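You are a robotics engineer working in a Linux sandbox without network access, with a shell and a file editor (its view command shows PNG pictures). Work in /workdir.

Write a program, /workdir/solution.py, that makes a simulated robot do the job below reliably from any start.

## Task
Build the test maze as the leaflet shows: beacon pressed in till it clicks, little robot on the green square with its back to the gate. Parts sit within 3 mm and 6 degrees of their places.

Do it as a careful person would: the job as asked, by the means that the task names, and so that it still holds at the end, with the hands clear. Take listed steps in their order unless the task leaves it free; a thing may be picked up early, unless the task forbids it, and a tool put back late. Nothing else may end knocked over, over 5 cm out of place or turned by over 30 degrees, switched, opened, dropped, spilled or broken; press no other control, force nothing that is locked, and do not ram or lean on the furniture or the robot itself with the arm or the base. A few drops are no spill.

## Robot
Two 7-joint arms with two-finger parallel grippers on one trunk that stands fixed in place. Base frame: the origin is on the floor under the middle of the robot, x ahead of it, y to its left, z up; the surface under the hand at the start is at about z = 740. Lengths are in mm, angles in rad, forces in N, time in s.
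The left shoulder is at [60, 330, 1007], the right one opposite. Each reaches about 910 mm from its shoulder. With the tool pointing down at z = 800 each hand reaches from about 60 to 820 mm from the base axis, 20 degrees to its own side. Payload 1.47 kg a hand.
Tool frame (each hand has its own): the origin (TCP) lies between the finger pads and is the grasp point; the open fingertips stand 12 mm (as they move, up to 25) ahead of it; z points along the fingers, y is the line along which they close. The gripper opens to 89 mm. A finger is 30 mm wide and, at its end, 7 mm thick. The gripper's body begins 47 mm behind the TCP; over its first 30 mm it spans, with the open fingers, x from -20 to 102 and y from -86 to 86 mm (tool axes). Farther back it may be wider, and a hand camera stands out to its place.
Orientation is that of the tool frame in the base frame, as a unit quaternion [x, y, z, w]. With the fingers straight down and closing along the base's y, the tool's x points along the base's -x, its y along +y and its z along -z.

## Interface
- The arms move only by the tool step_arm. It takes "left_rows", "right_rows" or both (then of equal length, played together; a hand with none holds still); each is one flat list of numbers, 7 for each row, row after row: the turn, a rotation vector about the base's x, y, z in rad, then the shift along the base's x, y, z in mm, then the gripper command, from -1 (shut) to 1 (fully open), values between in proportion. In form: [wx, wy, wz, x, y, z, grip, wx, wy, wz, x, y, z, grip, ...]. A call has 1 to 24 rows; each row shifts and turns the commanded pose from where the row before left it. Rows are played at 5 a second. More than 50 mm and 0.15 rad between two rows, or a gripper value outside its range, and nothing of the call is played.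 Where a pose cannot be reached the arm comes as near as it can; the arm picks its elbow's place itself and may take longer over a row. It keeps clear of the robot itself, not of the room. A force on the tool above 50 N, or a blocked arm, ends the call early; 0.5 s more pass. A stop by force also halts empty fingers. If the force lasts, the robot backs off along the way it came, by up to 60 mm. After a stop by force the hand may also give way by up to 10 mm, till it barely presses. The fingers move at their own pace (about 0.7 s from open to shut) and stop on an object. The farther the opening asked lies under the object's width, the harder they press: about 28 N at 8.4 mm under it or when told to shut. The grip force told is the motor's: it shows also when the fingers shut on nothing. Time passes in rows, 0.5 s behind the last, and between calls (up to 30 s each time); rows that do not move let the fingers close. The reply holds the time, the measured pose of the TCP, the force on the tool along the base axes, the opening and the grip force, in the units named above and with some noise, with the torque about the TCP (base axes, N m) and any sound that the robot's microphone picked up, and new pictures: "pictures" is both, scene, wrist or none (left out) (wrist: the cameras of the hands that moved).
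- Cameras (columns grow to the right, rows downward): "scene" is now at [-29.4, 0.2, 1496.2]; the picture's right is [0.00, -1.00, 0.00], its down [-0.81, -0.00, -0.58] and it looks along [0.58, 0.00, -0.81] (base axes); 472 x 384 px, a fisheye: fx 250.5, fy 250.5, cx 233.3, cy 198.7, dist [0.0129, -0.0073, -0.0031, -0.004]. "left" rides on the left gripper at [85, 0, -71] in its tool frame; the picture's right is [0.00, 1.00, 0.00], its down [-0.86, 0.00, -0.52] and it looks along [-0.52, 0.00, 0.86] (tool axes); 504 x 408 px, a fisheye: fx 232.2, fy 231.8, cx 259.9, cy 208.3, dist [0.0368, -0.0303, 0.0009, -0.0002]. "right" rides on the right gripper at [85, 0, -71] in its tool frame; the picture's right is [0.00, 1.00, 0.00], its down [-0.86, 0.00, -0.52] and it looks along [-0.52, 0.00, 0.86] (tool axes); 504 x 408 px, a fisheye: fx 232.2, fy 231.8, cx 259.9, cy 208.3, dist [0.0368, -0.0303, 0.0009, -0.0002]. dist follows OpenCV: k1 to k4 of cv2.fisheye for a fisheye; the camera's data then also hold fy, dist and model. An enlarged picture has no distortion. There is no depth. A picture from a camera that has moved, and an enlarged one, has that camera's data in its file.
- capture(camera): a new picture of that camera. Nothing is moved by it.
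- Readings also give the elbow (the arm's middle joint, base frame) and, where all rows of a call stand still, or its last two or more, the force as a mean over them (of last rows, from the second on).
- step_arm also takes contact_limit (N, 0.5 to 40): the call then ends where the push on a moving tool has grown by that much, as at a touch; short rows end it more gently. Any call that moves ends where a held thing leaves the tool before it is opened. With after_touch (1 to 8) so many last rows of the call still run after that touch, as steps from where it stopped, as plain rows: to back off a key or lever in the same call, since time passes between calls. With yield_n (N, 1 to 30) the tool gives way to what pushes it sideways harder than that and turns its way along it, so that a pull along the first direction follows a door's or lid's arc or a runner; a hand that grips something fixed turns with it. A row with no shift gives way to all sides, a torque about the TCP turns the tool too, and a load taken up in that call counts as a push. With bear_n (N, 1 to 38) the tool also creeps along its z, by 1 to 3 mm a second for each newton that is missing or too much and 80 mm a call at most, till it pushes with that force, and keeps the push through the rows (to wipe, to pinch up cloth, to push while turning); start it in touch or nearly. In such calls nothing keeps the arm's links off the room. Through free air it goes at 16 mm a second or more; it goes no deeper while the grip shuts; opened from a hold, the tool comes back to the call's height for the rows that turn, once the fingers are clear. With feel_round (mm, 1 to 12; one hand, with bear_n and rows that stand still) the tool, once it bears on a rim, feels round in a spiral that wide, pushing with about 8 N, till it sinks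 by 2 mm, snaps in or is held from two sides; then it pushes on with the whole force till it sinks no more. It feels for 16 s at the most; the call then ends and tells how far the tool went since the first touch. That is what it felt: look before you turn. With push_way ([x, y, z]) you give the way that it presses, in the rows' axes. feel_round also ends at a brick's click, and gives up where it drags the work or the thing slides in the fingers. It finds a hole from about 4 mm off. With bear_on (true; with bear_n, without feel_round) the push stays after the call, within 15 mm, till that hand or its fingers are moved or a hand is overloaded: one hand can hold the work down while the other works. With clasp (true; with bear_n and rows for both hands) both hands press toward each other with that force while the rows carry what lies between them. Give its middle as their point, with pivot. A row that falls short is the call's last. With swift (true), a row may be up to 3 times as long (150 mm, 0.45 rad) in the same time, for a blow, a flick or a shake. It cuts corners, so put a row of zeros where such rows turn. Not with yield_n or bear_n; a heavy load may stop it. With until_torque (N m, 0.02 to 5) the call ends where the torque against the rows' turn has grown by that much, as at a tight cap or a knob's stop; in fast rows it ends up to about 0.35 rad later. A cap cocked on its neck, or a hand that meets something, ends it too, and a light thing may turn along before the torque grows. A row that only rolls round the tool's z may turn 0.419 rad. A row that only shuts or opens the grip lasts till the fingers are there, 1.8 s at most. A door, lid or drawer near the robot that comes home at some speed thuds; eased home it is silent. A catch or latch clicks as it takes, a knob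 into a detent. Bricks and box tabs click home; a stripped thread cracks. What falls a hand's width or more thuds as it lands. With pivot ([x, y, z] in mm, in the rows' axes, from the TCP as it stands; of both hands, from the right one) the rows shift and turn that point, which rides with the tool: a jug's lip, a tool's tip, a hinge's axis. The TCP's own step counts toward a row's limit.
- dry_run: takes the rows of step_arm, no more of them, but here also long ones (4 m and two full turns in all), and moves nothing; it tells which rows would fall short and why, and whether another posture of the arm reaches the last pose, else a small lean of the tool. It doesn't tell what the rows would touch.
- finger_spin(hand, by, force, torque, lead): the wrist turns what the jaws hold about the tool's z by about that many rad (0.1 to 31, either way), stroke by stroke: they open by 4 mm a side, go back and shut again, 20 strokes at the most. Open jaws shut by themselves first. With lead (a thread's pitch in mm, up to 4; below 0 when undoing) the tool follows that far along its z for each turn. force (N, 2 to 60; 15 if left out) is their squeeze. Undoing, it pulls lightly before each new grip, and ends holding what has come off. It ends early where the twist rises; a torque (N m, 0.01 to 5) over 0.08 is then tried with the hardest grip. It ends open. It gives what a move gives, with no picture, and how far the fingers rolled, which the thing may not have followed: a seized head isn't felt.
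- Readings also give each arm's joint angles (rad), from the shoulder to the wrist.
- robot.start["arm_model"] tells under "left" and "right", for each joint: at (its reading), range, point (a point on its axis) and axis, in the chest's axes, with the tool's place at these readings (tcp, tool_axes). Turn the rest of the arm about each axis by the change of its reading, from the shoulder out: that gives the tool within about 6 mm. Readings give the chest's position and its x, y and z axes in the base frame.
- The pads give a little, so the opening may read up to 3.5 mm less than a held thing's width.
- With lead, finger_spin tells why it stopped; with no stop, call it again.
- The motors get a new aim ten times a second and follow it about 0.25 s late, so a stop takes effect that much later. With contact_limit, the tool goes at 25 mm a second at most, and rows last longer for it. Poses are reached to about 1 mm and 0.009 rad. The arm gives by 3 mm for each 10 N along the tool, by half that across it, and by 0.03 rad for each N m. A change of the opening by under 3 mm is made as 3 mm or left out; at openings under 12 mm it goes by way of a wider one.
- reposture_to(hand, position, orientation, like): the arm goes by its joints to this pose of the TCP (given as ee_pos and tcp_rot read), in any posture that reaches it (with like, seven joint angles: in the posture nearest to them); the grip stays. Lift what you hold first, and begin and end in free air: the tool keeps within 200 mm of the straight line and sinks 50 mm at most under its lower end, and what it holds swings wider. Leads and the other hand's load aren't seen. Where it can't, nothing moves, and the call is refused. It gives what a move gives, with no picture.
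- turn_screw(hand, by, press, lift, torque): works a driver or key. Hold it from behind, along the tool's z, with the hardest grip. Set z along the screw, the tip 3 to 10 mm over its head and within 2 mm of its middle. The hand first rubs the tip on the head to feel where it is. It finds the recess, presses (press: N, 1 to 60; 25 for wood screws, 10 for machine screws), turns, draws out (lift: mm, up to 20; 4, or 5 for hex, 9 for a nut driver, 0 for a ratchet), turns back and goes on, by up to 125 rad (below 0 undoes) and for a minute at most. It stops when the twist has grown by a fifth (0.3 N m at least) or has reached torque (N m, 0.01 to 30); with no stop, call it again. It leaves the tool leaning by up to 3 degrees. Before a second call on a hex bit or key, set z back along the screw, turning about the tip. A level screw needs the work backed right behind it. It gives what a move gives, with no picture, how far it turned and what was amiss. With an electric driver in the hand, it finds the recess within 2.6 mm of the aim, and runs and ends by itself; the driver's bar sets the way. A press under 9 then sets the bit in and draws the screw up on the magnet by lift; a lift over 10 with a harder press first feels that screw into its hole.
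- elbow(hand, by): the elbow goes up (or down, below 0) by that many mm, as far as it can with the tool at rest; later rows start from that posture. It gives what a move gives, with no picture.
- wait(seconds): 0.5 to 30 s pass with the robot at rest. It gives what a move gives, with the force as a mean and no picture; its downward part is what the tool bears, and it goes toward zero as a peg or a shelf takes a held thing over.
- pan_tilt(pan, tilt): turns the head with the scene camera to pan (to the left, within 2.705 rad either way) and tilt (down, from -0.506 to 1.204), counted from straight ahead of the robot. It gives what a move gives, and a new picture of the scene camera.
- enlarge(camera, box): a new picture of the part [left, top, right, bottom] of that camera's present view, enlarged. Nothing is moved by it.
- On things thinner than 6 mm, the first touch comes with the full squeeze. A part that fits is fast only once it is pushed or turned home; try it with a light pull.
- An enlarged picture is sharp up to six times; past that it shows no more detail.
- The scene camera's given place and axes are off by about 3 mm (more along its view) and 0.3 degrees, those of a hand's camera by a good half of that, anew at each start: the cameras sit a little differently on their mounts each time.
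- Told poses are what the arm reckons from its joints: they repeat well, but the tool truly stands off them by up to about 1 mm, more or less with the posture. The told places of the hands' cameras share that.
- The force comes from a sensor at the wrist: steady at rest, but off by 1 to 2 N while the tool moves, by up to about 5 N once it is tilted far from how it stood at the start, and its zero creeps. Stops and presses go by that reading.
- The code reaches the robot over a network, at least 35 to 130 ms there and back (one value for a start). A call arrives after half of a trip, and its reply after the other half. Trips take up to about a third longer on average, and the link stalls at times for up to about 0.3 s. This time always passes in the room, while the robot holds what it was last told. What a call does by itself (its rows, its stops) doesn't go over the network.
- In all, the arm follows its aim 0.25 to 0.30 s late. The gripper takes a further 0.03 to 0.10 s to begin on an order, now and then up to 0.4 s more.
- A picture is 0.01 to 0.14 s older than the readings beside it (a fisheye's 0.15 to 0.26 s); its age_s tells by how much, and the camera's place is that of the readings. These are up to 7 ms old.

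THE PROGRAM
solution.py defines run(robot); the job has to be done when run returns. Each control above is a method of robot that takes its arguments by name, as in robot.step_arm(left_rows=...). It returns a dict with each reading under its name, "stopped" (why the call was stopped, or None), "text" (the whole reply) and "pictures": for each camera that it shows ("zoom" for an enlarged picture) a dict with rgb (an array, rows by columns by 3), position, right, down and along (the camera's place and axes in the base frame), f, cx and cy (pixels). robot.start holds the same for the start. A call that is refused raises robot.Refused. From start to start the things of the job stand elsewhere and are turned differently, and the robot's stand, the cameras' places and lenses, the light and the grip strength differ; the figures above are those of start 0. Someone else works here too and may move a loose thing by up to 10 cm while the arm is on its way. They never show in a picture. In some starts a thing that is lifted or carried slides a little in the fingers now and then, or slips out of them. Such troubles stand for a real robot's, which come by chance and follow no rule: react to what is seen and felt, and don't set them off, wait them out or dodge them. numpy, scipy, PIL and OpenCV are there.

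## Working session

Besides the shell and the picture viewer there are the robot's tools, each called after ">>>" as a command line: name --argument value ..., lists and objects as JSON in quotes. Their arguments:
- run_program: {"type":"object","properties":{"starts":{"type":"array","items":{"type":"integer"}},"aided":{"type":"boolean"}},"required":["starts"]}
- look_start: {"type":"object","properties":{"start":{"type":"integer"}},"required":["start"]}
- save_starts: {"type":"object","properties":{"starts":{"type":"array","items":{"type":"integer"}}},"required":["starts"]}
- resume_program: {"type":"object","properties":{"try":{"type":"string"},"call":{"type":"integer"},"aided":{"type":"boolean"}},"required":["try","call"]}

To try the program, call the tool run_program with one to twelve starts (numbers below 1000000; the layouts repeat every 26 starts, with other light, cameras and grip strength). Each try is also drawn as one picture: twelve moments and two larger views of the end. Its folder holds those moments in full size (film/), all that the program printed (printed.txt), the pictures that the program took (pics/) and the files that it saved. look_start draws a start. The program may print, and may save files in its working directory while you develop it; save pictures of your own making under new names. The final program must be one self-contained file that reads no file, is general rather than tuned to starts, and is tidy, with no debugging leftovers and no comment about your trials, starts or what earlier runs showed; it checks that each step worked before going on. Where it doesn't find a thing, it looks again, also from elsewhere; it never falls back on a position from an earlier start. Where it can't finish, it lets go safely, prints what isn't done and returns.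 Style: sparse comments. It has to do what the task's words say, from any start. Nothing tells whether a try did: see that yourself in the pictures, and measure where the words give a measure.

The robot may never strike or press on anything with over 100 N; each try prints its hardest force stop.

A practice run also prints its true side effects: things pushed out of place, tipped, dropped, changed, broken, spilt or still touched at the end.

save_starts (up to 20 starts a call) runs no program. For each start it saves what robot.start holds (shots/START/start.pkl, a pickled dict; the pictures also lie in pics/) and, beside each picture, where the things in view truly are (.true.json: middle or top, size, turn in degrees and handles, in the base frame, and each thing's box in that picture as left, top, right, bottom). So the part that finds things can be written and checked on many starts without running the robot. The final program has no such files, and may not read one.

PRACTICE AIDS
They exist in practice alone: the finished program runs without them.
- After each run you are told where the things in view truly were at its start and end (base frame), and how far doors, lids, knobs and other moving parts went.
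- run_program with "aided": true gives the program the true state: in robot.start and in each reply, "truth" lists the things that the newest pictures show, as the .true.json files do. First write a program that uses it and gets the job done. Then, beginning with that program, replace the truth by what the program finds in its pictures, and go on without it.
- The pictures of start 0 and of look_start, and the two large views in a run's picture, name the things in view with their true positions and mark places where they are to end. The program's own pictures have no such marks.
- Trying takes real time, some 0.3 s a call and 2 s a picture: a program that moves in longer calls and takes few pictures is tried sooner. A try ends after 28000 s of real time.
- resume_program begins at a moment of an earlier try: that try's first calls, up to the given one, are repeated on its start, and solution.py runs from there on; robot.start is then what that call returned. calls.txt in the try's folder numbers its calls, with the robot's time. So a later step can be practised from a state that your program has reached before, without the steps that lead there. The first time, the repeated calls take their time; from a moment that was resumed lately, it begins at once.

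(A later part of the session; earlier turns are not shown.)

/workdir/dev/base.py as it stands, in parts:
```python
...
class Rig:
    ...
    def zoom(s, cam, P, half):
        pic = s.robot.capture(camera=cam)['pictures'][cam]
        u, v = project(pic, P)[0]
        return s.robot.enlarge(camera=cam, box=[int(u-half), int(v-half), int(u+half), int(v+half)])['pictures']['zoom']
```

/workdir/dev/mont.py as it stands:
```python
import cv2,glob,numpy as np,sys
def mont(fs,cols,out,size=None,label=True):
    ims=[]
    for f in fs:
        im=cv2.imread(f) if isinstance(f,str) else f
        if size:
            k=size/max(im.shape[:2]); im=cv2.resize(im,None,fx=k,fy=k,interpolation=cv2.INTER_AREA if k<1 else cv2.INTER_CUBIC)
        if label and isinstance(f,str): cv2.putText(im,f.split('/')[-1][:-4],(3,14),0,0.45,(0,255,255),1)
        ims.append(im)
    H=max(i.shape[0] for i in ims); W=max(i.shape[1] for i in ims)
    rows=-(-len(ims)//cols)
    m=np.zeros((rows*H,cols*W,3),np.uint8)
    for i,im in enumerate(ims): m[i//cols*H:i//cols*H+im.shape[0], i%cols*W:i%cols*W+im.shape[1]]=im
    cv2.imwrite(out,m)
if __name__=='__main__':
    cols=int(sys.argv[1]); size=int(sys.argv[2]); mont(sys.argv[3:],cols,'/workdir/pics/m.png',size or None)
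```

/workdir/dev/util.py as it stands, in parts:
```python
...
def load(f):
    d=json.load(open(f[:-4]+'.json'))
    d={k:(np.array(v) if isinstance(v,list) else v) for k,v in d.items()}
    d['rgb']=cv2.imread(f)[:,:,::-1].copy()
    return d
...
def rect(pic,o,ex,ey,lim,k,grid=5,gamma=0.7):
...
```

View /workdir/pics/m.png

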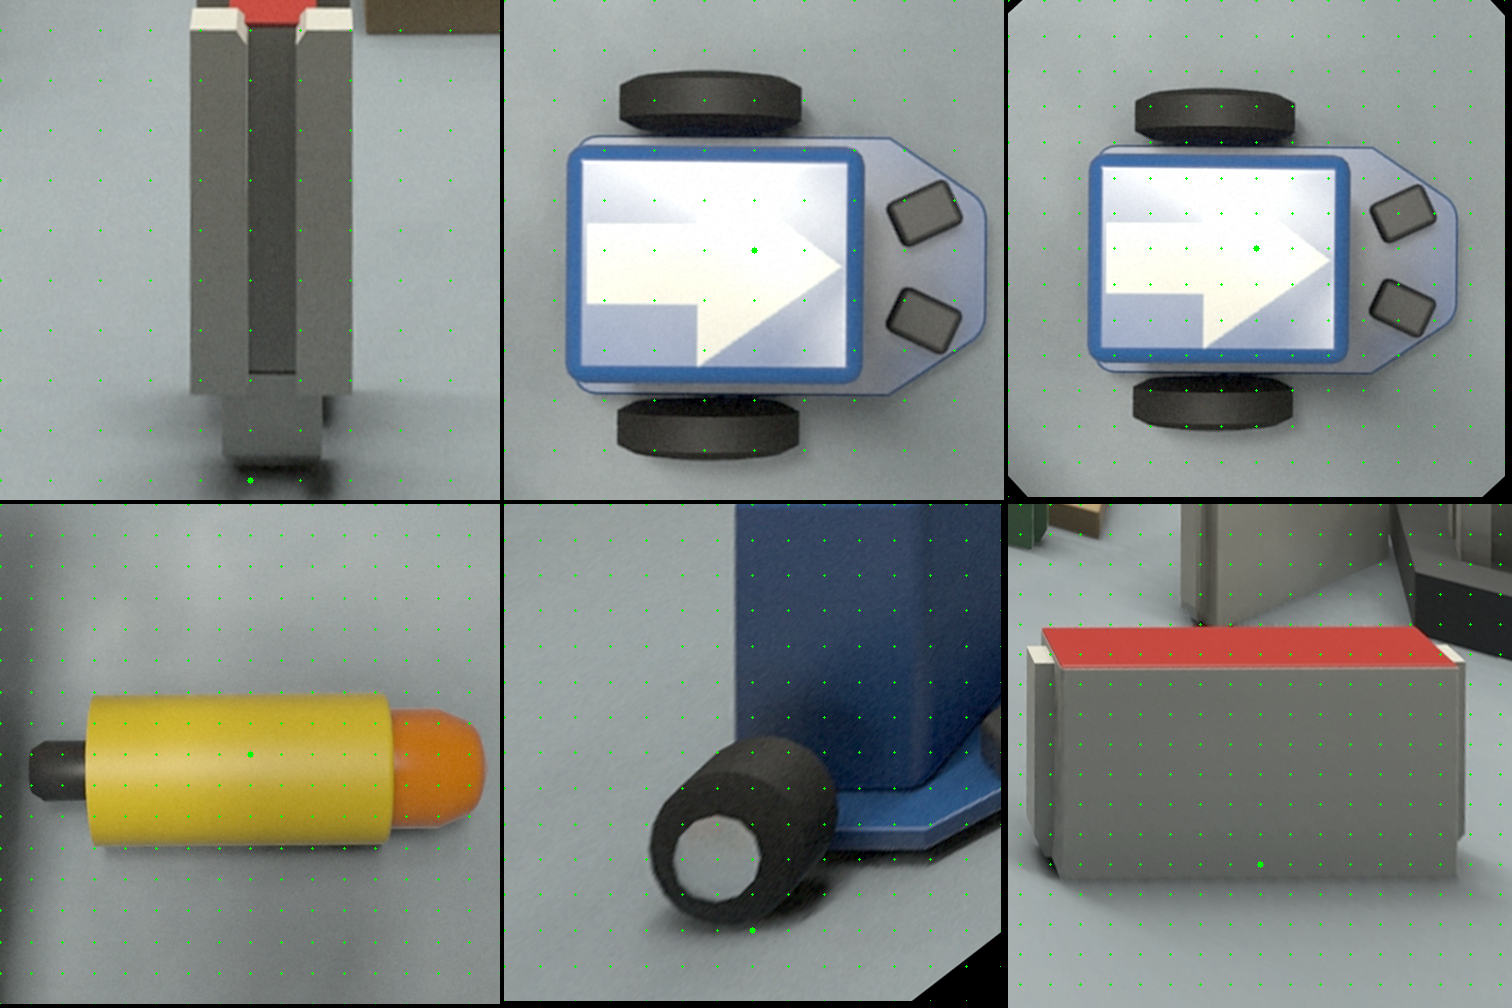

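```bash
cd /workdir; mkdir -p src; cat > src/10_geometry.py <<'EOF'
"""Builds the test maze from its leaflet: posts, beacon, walls, little robot, gate."""
import itertools

import cv2
import numpy as np
from scipy.spatial import ConvexHull
from scipy.spatial.transform import Rotation

X, Y, Z = np.eye(3)
HANDS = ('left', 'right')
RNG = np.random.default_rng(0)


# ---------------------------------------------------------------- frames

def frame(p=(0, 0, 0), R=None):
    """A 4 x 4 pose, or a stack of them."""
    p = np.asarray(p, float)
    R = np.eye(3) if R is None else np.asarray(R)
    T = np.zeros(np.broadcast_shapes(p.shape[:-1], R.shape[:-2]) + (4, 4))
    T[..., :3, :3], T[..., :3, 3], T[..., 3, 3] = R, p, 1
    return T


def rotation(vector):
    vector = np.asarray(vector, float)
    return Rotation.from_rotvec(vector.reshape(-1, 3)).as_matrix().reshape(vector.shape + (3,))


def turn(axis, degrees):
    return frame(R=rotation(np.radians(degrees)[..., None] * axis))


def rotvec(R):
    return Rotation.from_matrix(R.reshape(-1, 3, 3)).as_rotvec().reshape(R.shape[:-1])


def inverse(T):
    R = np.swapaxes(T[..., :3, :3], -1, -2)
    return frame(-(R @ T[..., :3, 3:])[..., 0], R)


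def apply(T, points):
    return points @ np.swapaxes(T[..., :3, :3], -1, -2) + T[..., None, :3, 3]


def shifted(T, vector):
    return frame(vector) @ T


def nudged(T, steps, about):
    """T shifted by steps[..., :3] and turned by steps[..., 3:] about a point."""
    R = rotation(steps[..., 3:])
    return frame(about + steps[..., :3] - R @ about, R) @ T


def difference(A, B):
    """The shift and the rotation vector that take pose B to pose A."""
    return A[..., :3, 3] - B[..., :3, 3], rotvec(A[..., :3, :3] @ np.swapaxes(B[..., :3, :3], -1, -2))


def norm(v):
    return np.linalg.norm(v, axis=-1)


def unit(v):
    return v / (norm(v)[..., None] + 1e-12)


def ramp(value, low, high):
    return np.clip((value - low) / (high - low), 0, 1)


def heading(T):
    return np.degrees(np.arctan2(T[1, 0], T[0, 0]))


def lean(T):
    return np.degrees(np.arccos(np.clip(T[..., 2, 2], -1, 1)))


def levelled(T):
    return frame(T[:3, 3]) @ turn(Z, heading(T))


EOF
cat > src/20_shapes.py <<'EOF'
# ---------------------------------------------------------------- shapes

GREY, RED, GREEN, YELLOW, ORANGE, BLUE, WOOD, DARK, PLAIN = range(9)
PITCH, SLAB, HEIGHT, PEG = 84.0, 15.0, 36.0, 10.0


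class Solid:
    """A convex piece with one colour, and perhaps another on top."""

    def __init__(self, points, colour, top=None):
        self.points = np.array(points, float)
        planes = ConvexHull(self.points).equations
        self.planes = planes[np.unique(planes.round(4) + 0.0, axis=0, return_index=True)[1]]
        on = abs(self.planes[:, :3] @ self.points.T + self.planes[:, 3:]) < 1e-4
        self.faces, self.edges = [], []
        for plane, mask in zip(self.planes, on):
            normal, corners = plane[:3], self.points[mask]
            spokes = corners - corners.mean(0)
            order = np.argsort(np.arctan2(np.cross(spokes[0], spokes) @ normal, spokes @ spokes[0]))
            self.faces.append((corners[order], normal, top if top is not None and normal[2] > 0.99 else colour))
        for i, j in itertools.combinations(range(len(on)), 2):
            ends = self.points[on[i] & on[j]]
            if len(ends) == 2:
                self.edges.append((ends, self.planes[i, :3], self.planes[j, :3]))


def ring(x, y, z):
    return [(a, b, z) for a in x for b in y]


def block(x, y, z, colour, top=None):
    return Solid(ring(x, y, z[0]) + ring(x, y, z[1]), colour, top)


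def prism(outline, z, colour):
    return Solid([(x, y, h) for x, y in outline for h in z], colour)


def lathe(profile, colour, T=np.eye(4), sides=20):
    angles = np.arange(sides) * 2 * np.pi / sides
    points = [(r * np.cos(a), r * np.sin(a), z) for r, z in profile for a in angles]
    return Solid(apply(T, np.array(points)), colour)


def span(half, middle=0.0):
    return middle - half, middle + half


def boxes_of(*extents):
    """Boxes, given by their x, y and z ranges, as poses and half sizes."""
    extents = np.sort(np.array(extents, float), -1)
    return frame(extents.mean(-1)), (extents[..., 1] - extents[..., 0]) / 2


class Shape:
    """Convex solids, sampled along their edges and over their faces, and boxes that bound them."""

    def __init__(self, solids, extents, spacing=2.0):
        self.solids = solids
        self.boxes, self.halves = boxes_of(*extents)
        self.corners = np.vstack([s.points for s in solids])
        self.middle = (self.corners.min(0) + self.corners.max(0)) / 2
        self.radius = norm(self.corners - self.middle).max()
        count = max(len(s.planes) for s in solids)
        self.planes = np.array([s.planes[np.arange(count) % len(s.planes)] for s in solids])
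        edges, spots = [], []
        for solid in solids:
            for (a, b), left, right in solid.edges:
                n = max(1, round(norm(b - a) / spacing))
                for t in (np.arange(n) + 0.5) / n:
                    edges.append([*(a + t * (b - a)), *unit(b - a), *left, *right, norm(b - a) / n])
            for corners, normal, colour in solid.faces:
                if colour < DARK:
                    spots += [[*p, *normal, area, colour] for p, area in face_spots(corners, normal, 2 * spacing)]
        edges, spots = np.array(edges), np.array(spots).reshape(-1, 8)
        self.edges = edges[~self.inside(edges[:, :3] + 0.03 * unit(edges[:, 6:9] + edges[:, 9:12]))]
        self.spots = spots[~self.inside(spots[:, :3] + 0.03 * spots[:, 3:6])]

    def inside(self, points):
        inside = np.zeros(len(points), bool)
        for solid in self.solids:
            inside |= (points @ solid.planes[:, :3].T + solid.planes[:, 3]).max(1) < -0.005
        return inside


def face_spots(corners, normal, spacing):
    sides = np.roll(corners, -1, 0) - corners
    u = unit(sides[norm(sides).argmax()])
    axes = np.array([u, np.cross(normal, u)])
    flat = (corners - corners[0]) @ axes.T
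    low, size = flat.min(0), np.ptp(flat, axis=0)
    counts = np.maximum(1, np.round(size / spacing)).astype(int)
    grid = (np.indices(counts).reshape(2, -1).T + 0.5) / counts * size + low
    points = corners[0] + grid @ axes
    keep = (np.cross(sides, points[:, None] - corners) @ normal).min(1) > -1e-6
    return [(p, size.prod() / counts.prod()) for p in points[keep]]


def post_solids(x=0.0, y=0.0, peg=True):
    solids = [block(span(4.5, x), span(4.5, y), (0, 35), GREY, RED)]
    for a, b in itertools.product((-1, 1), repeat=2):
        wide = (x + 2.4 * a, x + 8 * a), (y + 2.4 * b, y + 8 * b)
        narrow = (x + 3.5 * a, x + 8 * a), (y + 3.5 * b, y + 8 * b)
        solids.append(Solid(ring(*wide, 0) + ring(*wide, 34.8) + ring(*narrow, HEIGHT), GREY))
    if peg:
        solids.append(Solid(ring(span(5), span(5), 0) + ring(span(5), span(5), -8.5)
                            + ring(span(3.5), span(3.5), -PEG), GREY))
    return solids


def wall_shape(side, top):
    solids = [block(span(33.4), span(5), (0, HEIGHT), side, top)]
    for a in (-1, 1):
        solids.append(Solid(ring((33.4 * a, 37 * a), span(2), 35.4) + ring((33.4 * a, 37 * a), span(2), 3)
                            + ring((33.4 * a, 35.5 * a), span(1), 0), side))
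    return Shape(solids, [(span(33.4), span(5), (0, HEIGHT)), (span(37), span(2), (0, HEIGHT))])


def beacon_shape():
    return Shape([lathe([(12, 0), (12, 48)], YELLOW),
                  lathe([(9.4, 48), (9.4, 55), (7.2, 60), (3, 62)], ORANGE),
                  lathe([(4.8, 0), (4.8, -7.5), (3.2, -PEG)], DARK, sides=12)],
                 [(span(12), span(12), (0, 48)), (span(9), span(9), (48, 62)), (span(5), span(5), (-PEG, 0))])


def robot_shape():
    plate = [(x, y * s) for x, y in ((-25, 16), (13, 16), (25, 7.5)) for s in (-1, 1)]
    solids = [block((-22, 8), span(12), (5, 51.9), BLUE), prism(plate, (3, 5), BLUE),
              block((-20, -9), span(4), (51.9, 52), GREY),
              prism([(-9, -10), (-9, 10), (5.7, 0)], (51.9, 52), GREY)]
    for s in (-1, 1):
        solids.append(lathe([(11, -3), (11, 3)], DARK, frame((-9, 19.5 * s, 11)) @ turn(X, 90), 16))
    return Shape(solids, [((-22, 8), span(12), (0, 52)), ((-20, 2), span(22.5), (0, 22)),
                          (span(25), span(16), (0, 12))])


def node(row, column):
    """A grid point in the board's frame; rows count from the gate's side, columns from the left."""
    return np.array([(row - 1.5) * PITCH, (2 - column) * PITCH, 0])


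def slot(a, b):
    return frame((node(*a) + node(*b)) / 2) @ turn(Z, 90 * (a[0] == b[0]))


NODES = list(itertools.product(range(4), range(5)))
HOLES = [n for n in NODES if 0 < n[0] < 3 and 0 < n[1] < 4]
LINKS = [(a, b) for a in NODES for b in ((a[0] + 1, a[1]), (a[0], a[1] + 1)) if b in NODES]
INNER = [link for link in LINKS if link[0] in HOLES or link[1] in HOLES]
GATEWAY = ((0, 0), (0, 1))
START, SOCKET = node(0.5, 0.5), node(2.5, 0.5)


def board_shape():
    solids = [block(span(142), span(184), (-SLAB, 0), DARK)]
    extents = [(span(142), span(184), (-SLAB, 0))]
    for s in (-1, 1):
        extents += [(span(14), (184 * s, 210 * s), (-SLAB, 3 - SLAB)), (span(6), span(6, 197 * s), (-SLAB, 7 - SLAB))]
        solids.append(block(*extents[-2], PLAIN))
    for n in NODES:
        x, y, _ = node(*n)
        if n in HOLES:
            solids.append(block(span(5.3, x), span(5.3, y), (0, 0.02), DARK))
        else:
            solids += post_solids(x, y, peg=False)
            extents.append((span(8, x), span(8, y), (0, HEIGHT)))
    for a, b in LINKS:
        if (a, b) not in INNER + [GATEWAY]:
            x, y, _ = slot(a, b)[:3, 3]
            halves = (5, 33.4) if a[0] == b[0] else (33.4, 5)
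            extents.append((span(halves[0], x), span(halves[1], y), (0, HEIGHT)))
            solids.append(block(*extents[-1], GREY, RED))
    for (x, y, _), half, z, colour in ((START, 31, 0.02, GREEN), (SOCKET, 31, 0.02, YELLOW),
                                       (SOCKET, 15, 0.06, DARK), (SOCKET, 5.3, 0.1, DARK)):
        solids.append(block(span(half, x), span(half, y), (z - 0.02, z), colour))
    return Shape(solids, extents, spacing=4.0)


def plain_shape(extent, colour, spacing, extents=None):
    return Shape([block(*extent, colour)], extents or [extent], spacing)


SHAPES = {
    'post': Shape(post_solids(), [(span(8), span(8), (0, HEIGHT)), (span(5), span(5), (-PEG, 0))]),
    'wall': wall_shape(GREY, RED),
    'gate': wall_shape(GREEN, GREEN),
    'beacon': beacon_shape(),
    'robot': robot_shape(),
    'board': board_shape(),
    'post holder': plain_shape((span(100), span(50), (0, 16)), WOOD, 6),
    'wall holder': plain_shape((span(140), span(44), (0, 8)), WOOD, 6,
                               [(span(140), span(44), (0, 8)), (span(135), span(30), (0, 14))]),
}


class Thing:
    def __init__(self, kind, pose, shape=None):
        self.kind, self.pose, self.shape = kind, pose, shape or SHAPES[kind]
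        self.goal = None
        self.failures = 0

    @property
    def middle(self):
        return apply(self.pose, self.shape.middle[None])[0]

    def __str__(self):
        return f'{self.kind} at {self.middle.round().astype(int).tolist()}'


def boxes_in(things):
    if not things:
        return np.zeros((0, 4, 4)), np.zeros((0, 3))
    return (np.concatenate([t.pose @ t.shape.boxes for t in things]),
            np.concatenate([t.shape.halves for t in things]))


EOF
python3 - <<'EOF'
import sys,time; sys.path.insert(0,'dev')
t=time.time()
exec(open('src/10_geometry.py').read()+open('src/20_shapes.py').read())
print(time.time()-t)
for k,s in SHAPES.items(): print(k,len(s.solids),s.edges.shape,s.spots.shape,s.planes.shape)
from util import *; from mont import mont
L=lambda n: load(f'runs/005_start0/pics/{n:03d}_zoom.png')
o=[]
ps=[load(f) for f in sorted(glob.glob(f'runs/007_start2/pics/*zoom.png'))]
o.append(rect(L(41),[699,126,755],[0,-1,0],[-1,0,0],(-90,70,-70,90),3.1,10))
o.append(rect(ps[16],[615,-300,748],[0,-1,0],[-1,0,0],(-130,70,-40,160),2.5,10))
o.append(rect(ps[19],[615,-300,748],[0,-1,0],[-1,0,0],(-130,70,-160,40),2.5,10))
# leaflet from run 004 (FROM ABOVE)
im=cv2.imread('runs/004_start0/pics/014_zoom.png'); im=cv2.rotate(im,cv2.ROTATE_180)[250:480,150:290]
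o.append(cv2.resize(im[120:],None,fx=3.5,fy=3.5,interpolation=cv2.INTER_CUBIC))
o.append(ps[8]['rgb'][:,:,::-1].copy())
o.append(ps[19]['rgb'][:,:,::-1].copy())
mont(o,3,'pics/m.png')
EOF
```

```text
1.1195783615112305
post 6 (312, 13) (264, 8) (6, 10, 4)
wall 3 (328, 13) (468, 8) (3, 9, 4)
gate 3 (328, 13) (468, 8) (3, 9, 4)
beacon 3 (884, 13) (365, 8) (3, 62, 4)
robot 6 (581, 13) (552, 8) (6, 18, 4)
board 96 (3676, 13) (2518, 8) (96, 8, 4)
post holder 1 (212, 13) (322, 8) (1, 6, 4)
wall holder 1 (252, 13) (382, 8) (1, 6, 4)
```

View /workdir/pics/m.png

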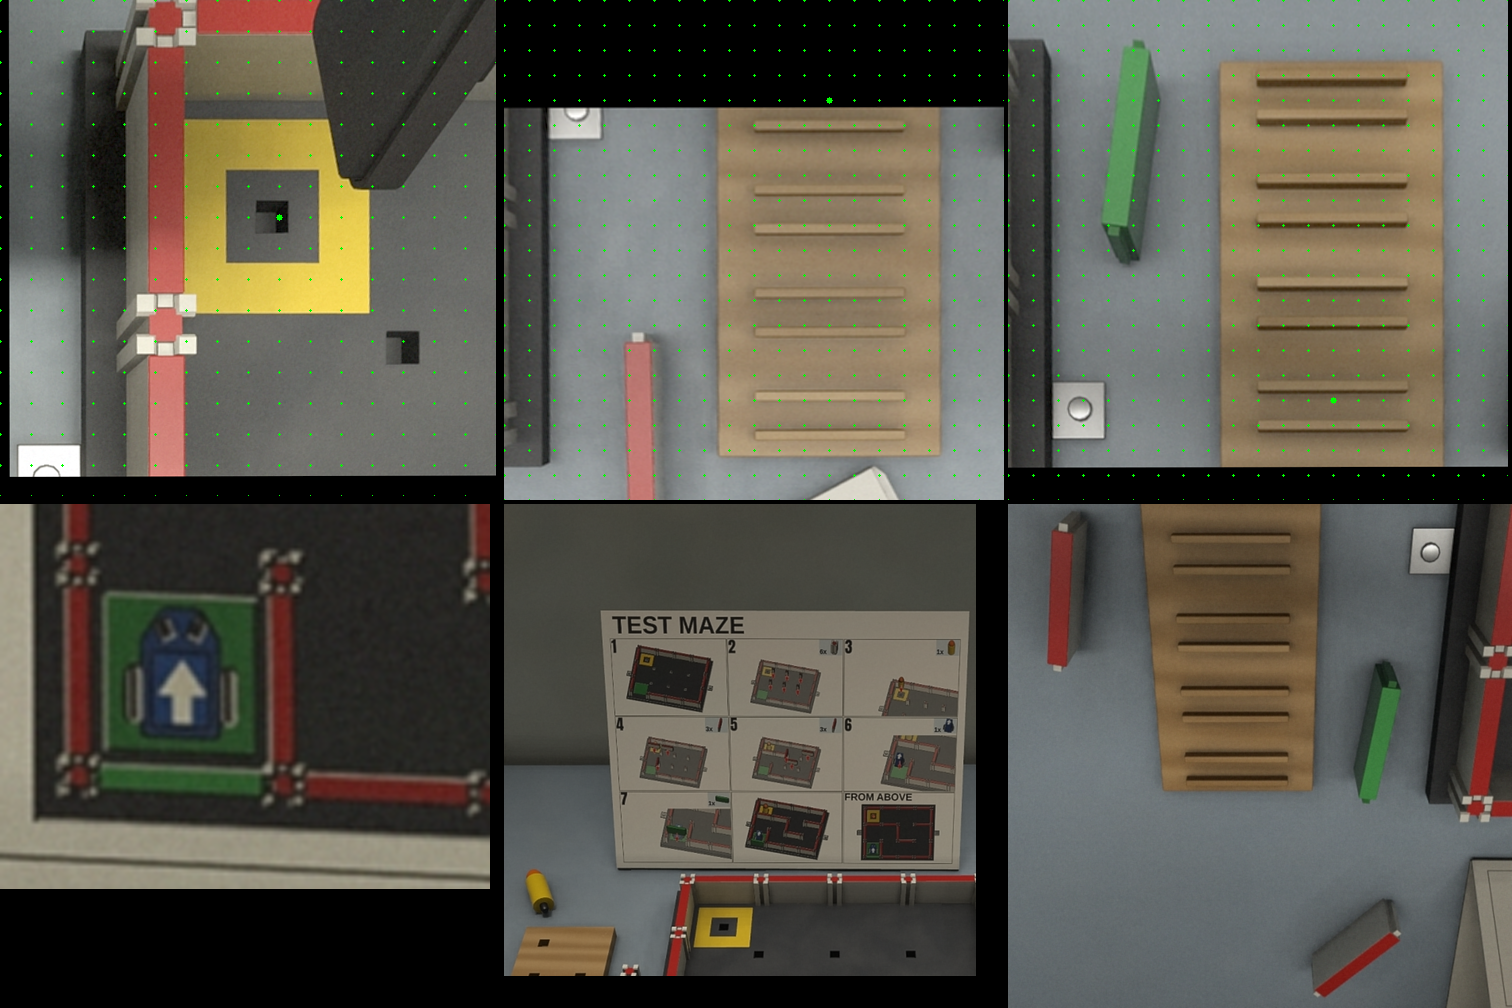

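```bash
cd /workdir; python3 - <<'EOF'
import re
s=open('src/20_shapes.py').read()
s=s.replace("span(142), span(184)","span(144), span(186)").replace("(span(14), (184 * s, 210 * s), (-SLAB, 3 - SLAB)), (span(6), span(6, 197 * s), (-SLAB, 7 - SLAB))","(span(11), (186 * s, 206 * s), (-SLAB, 3 - SLAB)), (span(5), span(5, 196 * s), (-SLAB, 6 - SLAB))")
s=s.replace("""    'wall holder': plain_shape((span(140), span(44), (0, 8)), WOOD, 6,
                               [(span(140), span(44), (0, 8)), (span(135), span(30), (0, 14))]),""","""    'wall holder': plain_shape((span(139), span(44), (0, 8)), WOOD, 6,
                               [(span(139), span(44), (0, 8)), (span(133), span(30), (0, 14))]),""")
open('src/20_shapes.py','w').write(s)
EOF
cat > src/30_vision.py <<'EOF'
# ---------------------------------------------------------------- pictures

def blur(image, sigma):
    return cv2.GaussianBlur(image, (0, 0), sigma)


def grown(mask, pixels):
    return cv2.dilate(mask, cv2.getStructuringElement(cv2.MORPH_ELLIPSE, (2 * pixels + 1,) * 2))


def sample(image, uv):
    uv = uv.astype(np.float32)
    return cv2.remap(image, uv[..., 0], uv[..., 1], cv2.INTER_LINEAR, borderMode=cv2.BORDER_REPLICATE)


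def colour_maps(image):
    """How well each pixel fits each colour, in a picture balanced so that the table is neutral."""
    hue, saturation, value = cv2.split(cv2.cvtColor(image + np.float32(0.01), cv2.COLOR_RGB2HSV))
    hue = np.where(hue > 300, hue - 360, hue)

    def band(a, b, c, d):
        return np.minimum(ramp(hue, a, b), ramp(hue, d, c))

    lit = ramp(value, 0.05, 0.09)
    maps = [band(-20, 5, 70, 95) * ramp(saturation, 0.05, 0.14) * ramp(saturation, 0.52, 0.42),
            band(-30, -18, 13, 19) * ramp(saturation, 0.33, 0.48),
            band(72, 88, 150, 175) * ramp(saturation, 0.22, 0.35),
            band(36, 41, 58, 68) * ramp(saturation, 0.5, 0.7),
            band(11, 16, 28, 34) * ramp(saturation, 0.72, 0.84),
            band(185, 200, 240, 260) * ramp(saturation, 0.2, 0.38),
            band(18, 24, 40, 46) * ramp(saturation, 0.38, 0.48) * ramp(saturation, 0.92, 0.8)]
    return np.dstack([m * lit for m in maps] + [ramp(value, 0.3, 0.2)]).astype(np.float32)


class View:
    """A pinhole picture. `known` marks, colour by colour, what things already found account for."""

    def __init__(self, image, pose, focal, centre, valid=None, known=None):
        self.image, self.pose, self.focal, self.centre = image, pose, focal, np.array(centre, float)
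        self.size = np.array(image.shape[1::-1])
        self.valid = np.ones(image.shape[:2], np.float32) if valid is None else valid
        self.known = np.zeros(image.shape[:2] + (PLAIN + 1,), np.uint8) if known is None else known
        self.hand = []

    @property
    def eye(self):
        return self.pose[:3, 3]

    @property
    def matrix(self):
        K = np.array([[self.focal, 0, self.centre[0]], [0, self.focal, self.centre[1]], [0, 0, 1]])
        return K @ inverse(self.pose)[:3]

    def project(self, points):
        p = points @ self.matrix[:, :3].T + self.matrix[:, 3]
        return p[..., :2] / np.maximum(p[..., 2:], 1)

    def rays(self, uv):
        xy = (np.asarray(uv, float) - self.centre) / self.focal
        return np.concatenate([xy, np.ones_like(xy[..., :1])], -1) @ self.pose[:3, :3].T

    def on_level(self, uv, z):
        rays = self.rays(uv)
        return self.eye + rays * (z - self.eye[2]) / rays[..., 2:]

    def grain(self, point):
        """Millimetres to the pixel at a point."""
        return max((point - self.eye) @ self.pose[:3, 2], 1) / self.focal

    def shows(self, points, margin=0):
        uv = self.project(points)
        inside = ((uv >= margin) & (uv <= self.size - 1 - margin)).all(-1)
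        u, v = np.moveaxis(np.clip(uv, 0, self.size - 1).astype(int), -1, 0)
        return inside & (self.valid[v, u] > 0.5)

    def patch(self, point, radius, grain):
        """The surroundings of a point at about that many millimetres to the pixel."""
        own = self.grain(point)
        stretch = norm(point - self.eye) / (own * self.focal)
        middle, reach = self.project(point), 1.15 * radius * stretch / own + 3
        low = np.clip(middle - reach, 0, self.size).astype(int)
        high = np.clip(middle + reach, 0, self.size).astype(int)
        scale = min(1.0, own / grain)
        if ((high - low) * scale).min() < 6:
            return None

        def cut(image):
            image = np.ascontiguousarray(image[low[1]:high[1], low[0]:high[0]])
            layers = [cv2.resize(c, None, fx=scale, fy=scale, interpolation=cv2.INTER_AREA) for c in cv2.split(image)]
            return cv2.merge(layers)

        patch = View(cut(self.image), self.pose, self.focal * scale, (self.centre - low + 0.5) * scale - 0.5,
                     cut(self.valid), cut(self.known))
        patch.hand = self.hand
        return patch

    def mark(self, things, margin=1.5):
        """Notes which colours these things put where."""
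        for thing in things:
            layers = {}
            for solid in thing.shape.solids:
                for corners, normal, colour in solid.faces:
                    corners = apply(thing.pose, corners)
                    ahead = ((corners - self.eye) @ self.pose[:3, 2]).min() > 5
                    if ahead and (self.eye - corners[0]) @ thing.pose[:3, :3] @ normal > 0:
                        layers.setdefault(colour, []).append(np.clip(self.project(corners), -9e3, 9e3))
            pixels = int(np.clip(round(margin / self.grain(thing.middle)), 1, 12))
            for colour, outlines in layers.items():
                points = np.vstack(outlines)
                low = np.clip(points.min(0) - pixels - 1, 0, self.size).astype(int)
                high = np.clip(points.max(0) + pixels + 2, 0, self.size).astype(int)
                if (high > low).all():
                    layer = np.zeros((high - low)[::-1], np.uint8)
                    for outline in outlines:
                        cv2.fillConvexPoly(layer, np.round((outline - low) * 8).astype(np.int32), 255, shift=3)
                    self.known[low[1]:high[1], low[0]:high[0], colour] |= grown(layer, pixels)

    def evidence(self):
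        """Per colour: +1 where it shows unexplained, 0 where a known thing may hide it, else -1.

        Two more layers hold the strength and the doubled direction of unexplained edges."""
        image = blur(self.image, 0.7)
        colours, known = colour_maps(image), self.known.astype(np.float32) / 255
        ground = (known[..., DARK] > 0.5) & (known[..., :DARK].max(2) < 0.5) & (known[..., PLAIN] < 0.5)
        if ground.sum() > 30:
            value = image.mean(2)
            floor = np.percentile(value[ground], 35)
            colours[..., GREY] *= np.where(known[..., DARK] > 0.5, ramp(value / floor, 1.3, 1.8), 1)
        explained = np.maximum((colours * known[..., :PLAIN])[..., :WOOD].max(2), known[..., PLAIN])
        explained = np.maximum(explained, known[..., GREY] * (1 - colours[..., RED:WOOD].max(2)))
        fresh = colours[..., :DARK] * (1 - known[..., :DARK]) * (1 - known[..., PLAIN:])
        faces = fresh - (1 - colours[..., :DARK]) * (1 - explained[..., None])
        root = np.sqrt(image)
        gx, gy = cv2.Sobel(root, -1, 1, 0) / 8, cv2.Sobel(root, -1, 0, 1) / 8
        xx, yy, xy = (gx * gx).mean(2), (gy * gy).mean(2), (gx * gy).mean(2)
        gain = 1 / (np.maximum(xx + yy, 0.5 * grown(xx + yy, 1)) + 0.012 ** 2) * (1 - explained)
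        edges = np.dstack([(xx - yy) * gain, 2 * xy * gain])
        return np.dstack([faces, edges]) * self.valid[..., None]


def mosaic(tiles, level, xs, ys, grain):
    """Pictures from one place, joined into one that looks straight down."""
    eye = tiles[0].eye
    pose = frame(eye, np.array([-Y, -X, -Z]).T)
    size = int((ys[1] - ys[0]) / grain), int((xs[1] - xs[0]) / grain)
    whole = View(np.zeros(size[::-1] + (3,), np.float32), pose, (eye[2] - level) / grain,
                 ((ys[1] - eye[1]) / grain, (xs[1] - eye[0]) / grain))
    total = np.zeros(size[::-1], np.float32)
    for tile in tiles:
        warp = whole.matrix[:, :3] @ np.linalg.inv(tile.matrix[:, :3])
        u, v = (np.minimum(np.arange(n), np.arange(n)[::-1]).astype(np.float32) for n in tile.size)
        weight = cv2.warpPerspective(np.outer(v, u) * (tile.focal / 1000) ** 3, warp, size).astype(np.float32)
        whole.image += cv2.warpPerspective(tile.image, warp, size) * weight[..., None]
        total += weight
    whole.image /= total[..., None] + 1e-9
    whole.valid = cv2.erode((total > 0).astype(np.float32), np.ones((9, 9)))
    whole.hand = tiles[0].hand
    return whole


# ---------------------------------------------------------------- fitting shapes to pictures

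def blocked(points, eye, planes, slack):
    """Which points convex solids, grown by slack, hide from the eye."""
    if not len(planes) or not len(points):
        return np.zeros(len(points), bool)
    normals = planes[..., :3].reshape(-1, 3).T.astype(np.float32)
    start = (points.astype(np.float32) @ normals).reshape(len(points), *planes.shape[:2]) + planes[..., 3] - slack
    end = planes[..., :3] @ eye + planes[..., 3] - slack
    with np.errstate(divide='ignore', invalid='ignore'):
        t = start / (start - end)
    enter = np.where(start > 0, np.where(end < 0, t, 2), 0).max(2)
    leave = np.where((start <= 0) & (end > 0), t, 1).min(2)
    return (enter < leave).any(1)


def box_planes(boxes, halves):
    normals = np.concatenate([boxes[:, :3, :3], -boxes[:, :3, :3]], 2).transpose(0, 2, 1)
    offsets = -(normals @ boxes[:, :3, 3:])[..., 0] - np.tile(halves, 2)
    return np.concatenate([normals, offsets[..., None]], 2)


def in_sight(shape, pose, points, view, others):
    """Which of a shape's points are seen, past itself, the hand and other things."""
    world = apply(pose, points)
    seen = view.shows(world, 3)
    boxes, halves = boxes_in(list(others) + view.hand)
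    middle = apply(pose, shape.middle[None])[0]
    line = view.eye - middle
    along = np.clip((boxes[:, :3, 3] - middle) @ line / (line @ line), 0, 1)
    near = norm(middle + along[:, None] * line - boxes[:, :3, 3]) < shape.radius + norm(halves)
    towards = world[seen] + 2.0 * unit(view.eye - world[seen])
    seen[seen] = ~blocked(towards, view.eye, box_planes(boxes[near], halves[near]), 0.3)
    seen[seen] = ~blocked(points[seen], apply(inverse(pose), view.eye[None])[0], shape.planes, -0.02)
    return seen


def outline(edges, eyes):
    """Which edge samples show as lines from each eye: creases and silhouettes."""
    left, right = (eyes @ edges[:, k:k + 3].T > (edges[:, :3] * edges[:, k:k + 3]).sum(1) for k in (6, 9))
    sharp = (edges[:, 6:9] * edges[:, 9:12]).sum(1) < 0.75
    return (left ^ right) | (left & right & sharp)


def thinned(rows, weights, count):
    """About `count` of the rows, drawn evenly by weight, and the weight each stands for."""
    if len(rows) <= count:
        return rows, weights
    marks = (np.arange(count) + 0.5) / count * weights.sum()
    order = np.argsort((np.arange(len(rows)) * 0.618034) % 1)
    return rows[order[np.searchsorted(np.cumsum(weights[order]), marks)]], np.full(count, weights.sum() / count)


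class Matcher:
    """Rates poses of a shape near a point against some views."""
    COLOUR_WEIGHT = np.array([0.6, 3, 1.5, 1.5, 2.5, 1.5, 1])
    EDGE_WEIGHT = 3.0

    def __init__(self, views, point, radius, grain):
        patches = [view.patch(point, radius, grain) for view in views]
        self.layers = [(p, np.pad(p.evidence(), ((1, 1), (1, 1), (0, 0)))) for p in patches if p is not None]
        self.samples = []

    def choose(self, shape, count, pose=None, others=()):
        """Picks the samples to use; with a pose, those seen at that pose."""
        self.samples = []
        for view, _ in self.layers:
            spots, edges = shape.spots, shape.edges
            if pose is not None:
                eye = apply(inverse(pose), view.eye[None])
                spots = spots[((eye - spots[:, :3]) * spots[:, 3:6]).sum(1) > 0]
                edges = edges[outline(edges, eye)[0]]
                spots = spots[in_sight(shape, pose, spots[:, :3], view, others)]
                edges = edges[in_sight(shape, pose, edges[:, :3], view, others)]
            weights = spots[:, 6] * self.COLOUR_WEIGHT[spots[:, 7].astype(int)]
            self.samples.append(thinned(spots, weights, count) + thinned(edges, edges[:, 12], count))
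        return self

    def rate(self, poses):
        """The score of each pose, and the most that it could have scored."""
        score, most = np.zeros(len(poses)), np.full(len(poses), 1e-9)
        for (view, maps), (spots, areas, edges, lengths) in zip(self.layers, self.samples):
            M = (view.matrix @ poses).astype(np.float32)
            eyes = apply(inverse(poses), view.eye[None])[:, 0]

            def locate(points):
                p = M[..., :3] @ points.T.astype(np.float32) + M[..., 3:]
                u, v = p[:, 0] / p[:, 2], p[:, 1] / p[:, 2]
                column = np.clip(u + 1.5, 0, maps.shape[1] - 1).astype(np.intp)
                row = np.clip(v + 1.5, 0, maps.shape[0] - 1).astype(np.intp)
                return u, v, (row * maps.shape[1] + column) * maps.shape[2]

            facing = eyes @ spots[:, 3:6].T - (spots[:, :3] * spots[:, 3:6]).sum(1)
            weights = np.maximum(facing / norm(eyes)[:, None], 0) * areas
            score += (maps.take(locate(spots[:, :3])[2] + spots[:, 7].astype(np.intp)) * weights).sum(1)
            most += weights.sum(1)
            u, v, index = locate(edges[:, :3])
            d = M[..., :3] @ edges[:, 3:6].T.astype(np.float32)
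            du, dv = d[:, 0] - u * d[:, 2], d[:, 1] - v * d[:, 2]
            square = du * du + dv * dv + 1e-6
            response = (maps.take(index + DARK) * (dv * dv - du * du) - maps.take(index + DARK + 1) * 2 * du * dv) / square
            weights = outline(edges, eyes) * lengths * np.minimum(np.sqrt(square) / view.focal, 1) * self.EDGE_WEIGHT
            score += (response * weights).sum(1)
            most += weights.sum(1)
        return score, most

    def climb(self, shape, pose, spread, rounds=5, count=150, axes=np.eye(3)):
        """Cross-entropy search about a pose; spread is in mm and degrees along the given axes."""
        about = apply(pose, shape.middle[None])[0]
        mean, deviation = np.zeros(6), np.array(spread, float) * np.repeat([1, np.pi / 180], 3)
        basis = np.kron(np.eye(2), axes).T
        for _ in range(rounds):
            steps = mean + RNG.standard_normal((count, 6)) * deviation
            steps[0] = mean
            best = steps[np.argsort(-self.rate(nudged(pose, steps @ basis, about))[0])[:count // 12]]
            mean, deviation = best.mean(0), 0.7 * best.std(0) + 0.25 * deviation
        return nudged(pose, mean @ basis, about)


def edge_offsets(view, points, tangents, reach):
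    """How far from each point, across its edge, the picture has one; and how much to trust that."""
    uv = view.project(points)
    along = unit(view.project(points + 0.1 * tangents) - uv)
    across = along[:, ::-1] * (1, -1)
    steps = np.arange(-reach - 1.5, reach + 1.6, 0.5)
    lines = uv[:, None] + steps[:, None] * across[:, None]
    profile = sum(sample(view.smooth, lines + k * along[:, None]) for k in (-1.5, 0, 1.5)) / 3
    slope = norm(profile[:, 2:] - profile[:, :-2]) / np.sqrt(3)
    before, peak, after = slope[:, :-2], slope[:, 1:-1], slope[:, 2:]
    offsets = steps[2:-2] + 0.25 * (before - after) / np.minimum(before - 2 * peak + after, -1e-9)
    strength = peak ** 2 / (peak ** 2 + 0.012 ** 2) * (peak >= before) * (peak > after)
    choice = (strength * np.exp(-0.5 * np.minimum((offsets / (0.6 * reach)) ** 2, 50))).argmax(1)
    rows = np.arange(len(uv))
    return uv, across, np.clip(offsets[rows, choice], -reach, reach), strength[rows, choice]


def refine(shape, pose, views, others, prior, spread, axes=np.eye(3), about=None, reach=1.5):
    """Fits a shape's edges to the views' edges, held to a prior pose. Gives the pose and the share that fits."""
    if about is None:
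        about = apply(prior, shape.middle[None])[0]
    stiffness = np.kron(np.eye(2), axes).T / (np.array(spread) * np.repeat([1, np.pi / 180], 3))[:, None]
    sets = []
    for view in views:
        edges = shape.edges[outline(shape.edges, apply(inverse(pose), view.eye[None]))[0]]
        edges = edges[in_sight(shape, pose, edges[:, :3], view, others)]
        if len(edges) >= 6:
            if not hasattr(view, 'smooth'):
                view.smooth = blur(view.image, 0.8)
            sets.append((view, edges))
    share = 0.0
    for distance in (reach, reach, 0.7 * reach, 0.5 * reach, 0.4, 0.3, 0.3) if sets else ():
        rows, values, fits = [], [], []
        for view, edges in sets:
            points = apply(pose, edges[:, :3])
            grain = view.grain(points.mean(0))
            pixels = max(distance / grain, 1.5)
            uv, across, offset, strength = edge_offsets(view, points, edges[:, 3:6] @ pose[:3, :3].T, round(2 * pixels) / 2)
            slope = np.stack([((view.project(points + 0.01 * e) - uv) * across).sum(1) * 100 for e in np.eye(3)], 1)
            weight = np.sqrt(strength / (1 + (2.5 * offset / pixels) ** 2)) / max(1.0, 0.25 / grain)
            rows.append(np.hstack([slope, np.cross(points - about, slope)]) * weight[:, None])
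            values.append(offset * weight)
            fits.append((abs(offset) < max(0.8, 0.3 / grain)) * (strength > 0.4))
        change = pose @ inverse(prior)
        error = np.r_[apply(change, about[None])[0] - about, rotvec(change[:3, :3])]
        A, b = np.vstack(rows + [stiffness]), np.concatenate(values + [-stiffness @ error])
        pose = nudged(pose, np.linalg.solve(A.T @ A, A.T @ b), about)
        share = np.concatenate(fits).mean()
    return pose, share


EOF
cat > dev/lib.py <<'EOF'
import glob,sys,json,pickle,time,os
sys.path.insert(0,'/workdir/dev')
exec(''.join(open(f).read() for f in sorted(glob.glob('/workdir/src/*.py'))))
from mont import mont
np.set_printoptions(precision=2,suppress=True,linewidth=170)
def loadpic(f):
    d=json.load(open(f[:-4]+'.json'))
    d={k:(np.array(v) if isinstance(v,list) else v) for k,v in d.items()}
    d['rgb']=cv2.imread(f)[:,:,::-1].copy()
    return d
def asview(p,gain=(1.12,1,0.95)):
    R=Rotation.from_matrix(np.array([p['right'],p['down'],p['along']]).T).as_matrix()
    return View((p['rgb']/255*np.array(gain)).astype(np.float32),frame(p['position'],R),p['f'],(p['cx'],p['cy']))
def draw(view,things,k=1,gamma=0.8,others=(),col=(0,255,0)):
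    im=np.clip(view.image**gamma*255,0,255).astype(np.uint8)[:,:,::-1]
    im=cv2.resize(im,None,fx=k,fy=k,interpolation=cv2.INTER_CUBIC if k>1 else cv2.INTER_AREA).copy()
    for t in things:
        e=t.shape.edges[outline(t.shape.edges,apply(inverse(t.pose),view.eye[None]))[0]]
        e=e[in_sight(t.shape,t.pose,e[:,:3],view,others)]
        for u,v in (view.project(apply(t.pose,e[:,:3]))+0.5)*k-0.5:
            cv2.circle(im,(int(round(u*8)),int(round(v*8))),8 if k>=1.5 else 4,col,-1,cv2.LINE_AA,3)
    return im
def truthpose(t):
    kind={'maze post':'post','maze wall':'wall','green gate':'gate','little robot':'robot'}.get(t['name'],t['name'])
    return kind,np.array(t['centre']),t['yaw'],t['tilt']
EOF
python3 - <<'EOF'
exec(open('/workdir/dev/lib.py').read())
L=lambda n: asview(loadpic(f'runs/005_start0/pics/{n:03d}_zoom.png'))
o=[]
for kind,T,ns in (('post',frame((413,236,750))@turn(Z,91),(7,12)),('wall',frame((389,-220,740))@turn(Z,60),(54,60)),('beacon',frame((435,416,752))@turn(Z,-176)@turn(Y,90)@frame((0,0,-26)),(18,24)),('robot',frame((530,497,740))@turn(Z,137),(30,36)),('board',frame((615,0,755)),(41,47))):
  for n in ns:
    v=L(n); sh=SHAPES[kind]; t=time.time()
    c=apply(T,sh.middle[None])[0]; P=T
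    for g,sp in ((1.5,(3,3,3,.5,.5,2)),(0.6,(1,1,1,.3,.3,1))):
        if kind=='board': sp=sp[:3]+(0.1,0.1,0.2)
        P=Matcher([v],c,sh.radius+10,g).choose(sh,150 if kind!='board' else 500,P).climb(sh,P,sp)
    P,share=refine(sh,P,[v],[],T,(5,5,5,3,3,5),reach=1.0)
    d=difference(P,T); print(kind,n,d[0],np.degrees(d[1]),round(share,2),round(time.time()-t,2))
    o.append(draw(v,[Thing(kind,P)]))
mont([o[i] for i in (0,2,4,7,8,9)],3,'pics/m.png')
EOF
```

```text
post 7 [-1.29  2.27 -0.22] [ 0.02 -0.38 -0.24] 0.94 0.06
post 12 [-1.57  2.7   1.55] [0.16 0.07 0.02] 0.89 0.04
wall 54 [ 2.96 -1.58 -3.48] [-0.49 -0.25 -0.87] 0.88 0.05
wall 60 [ 0.82 -1.22 -4.5 ] [ 0.73  1.21 -0.35] 1.0 0.04
beacon 18 [-0.25  2.33 -5.64] [-0.72 -1.74  0.61] 0.71 0.05
beacon 24 [-1.78  1.7  -2.55] [0.86 2.89 0.2 ] 0.78 0.05
robot 30 [-0.65  3.07 -7.74] [-0.38  1.16 -0.4 ] 0.58 0.05
robot 36 [ 1.51  2.81 -4.19] [-0.57  1.36  0.83] 0.59 0.05
board 41 [0.12 2.51 0.81] [ 0.12 -0.01  0.1 ] 0.66 0.34
board 47 [-1.11  2.38 -0.01] [ 0.04 -0.05  0.09] 0.9 0.44
```

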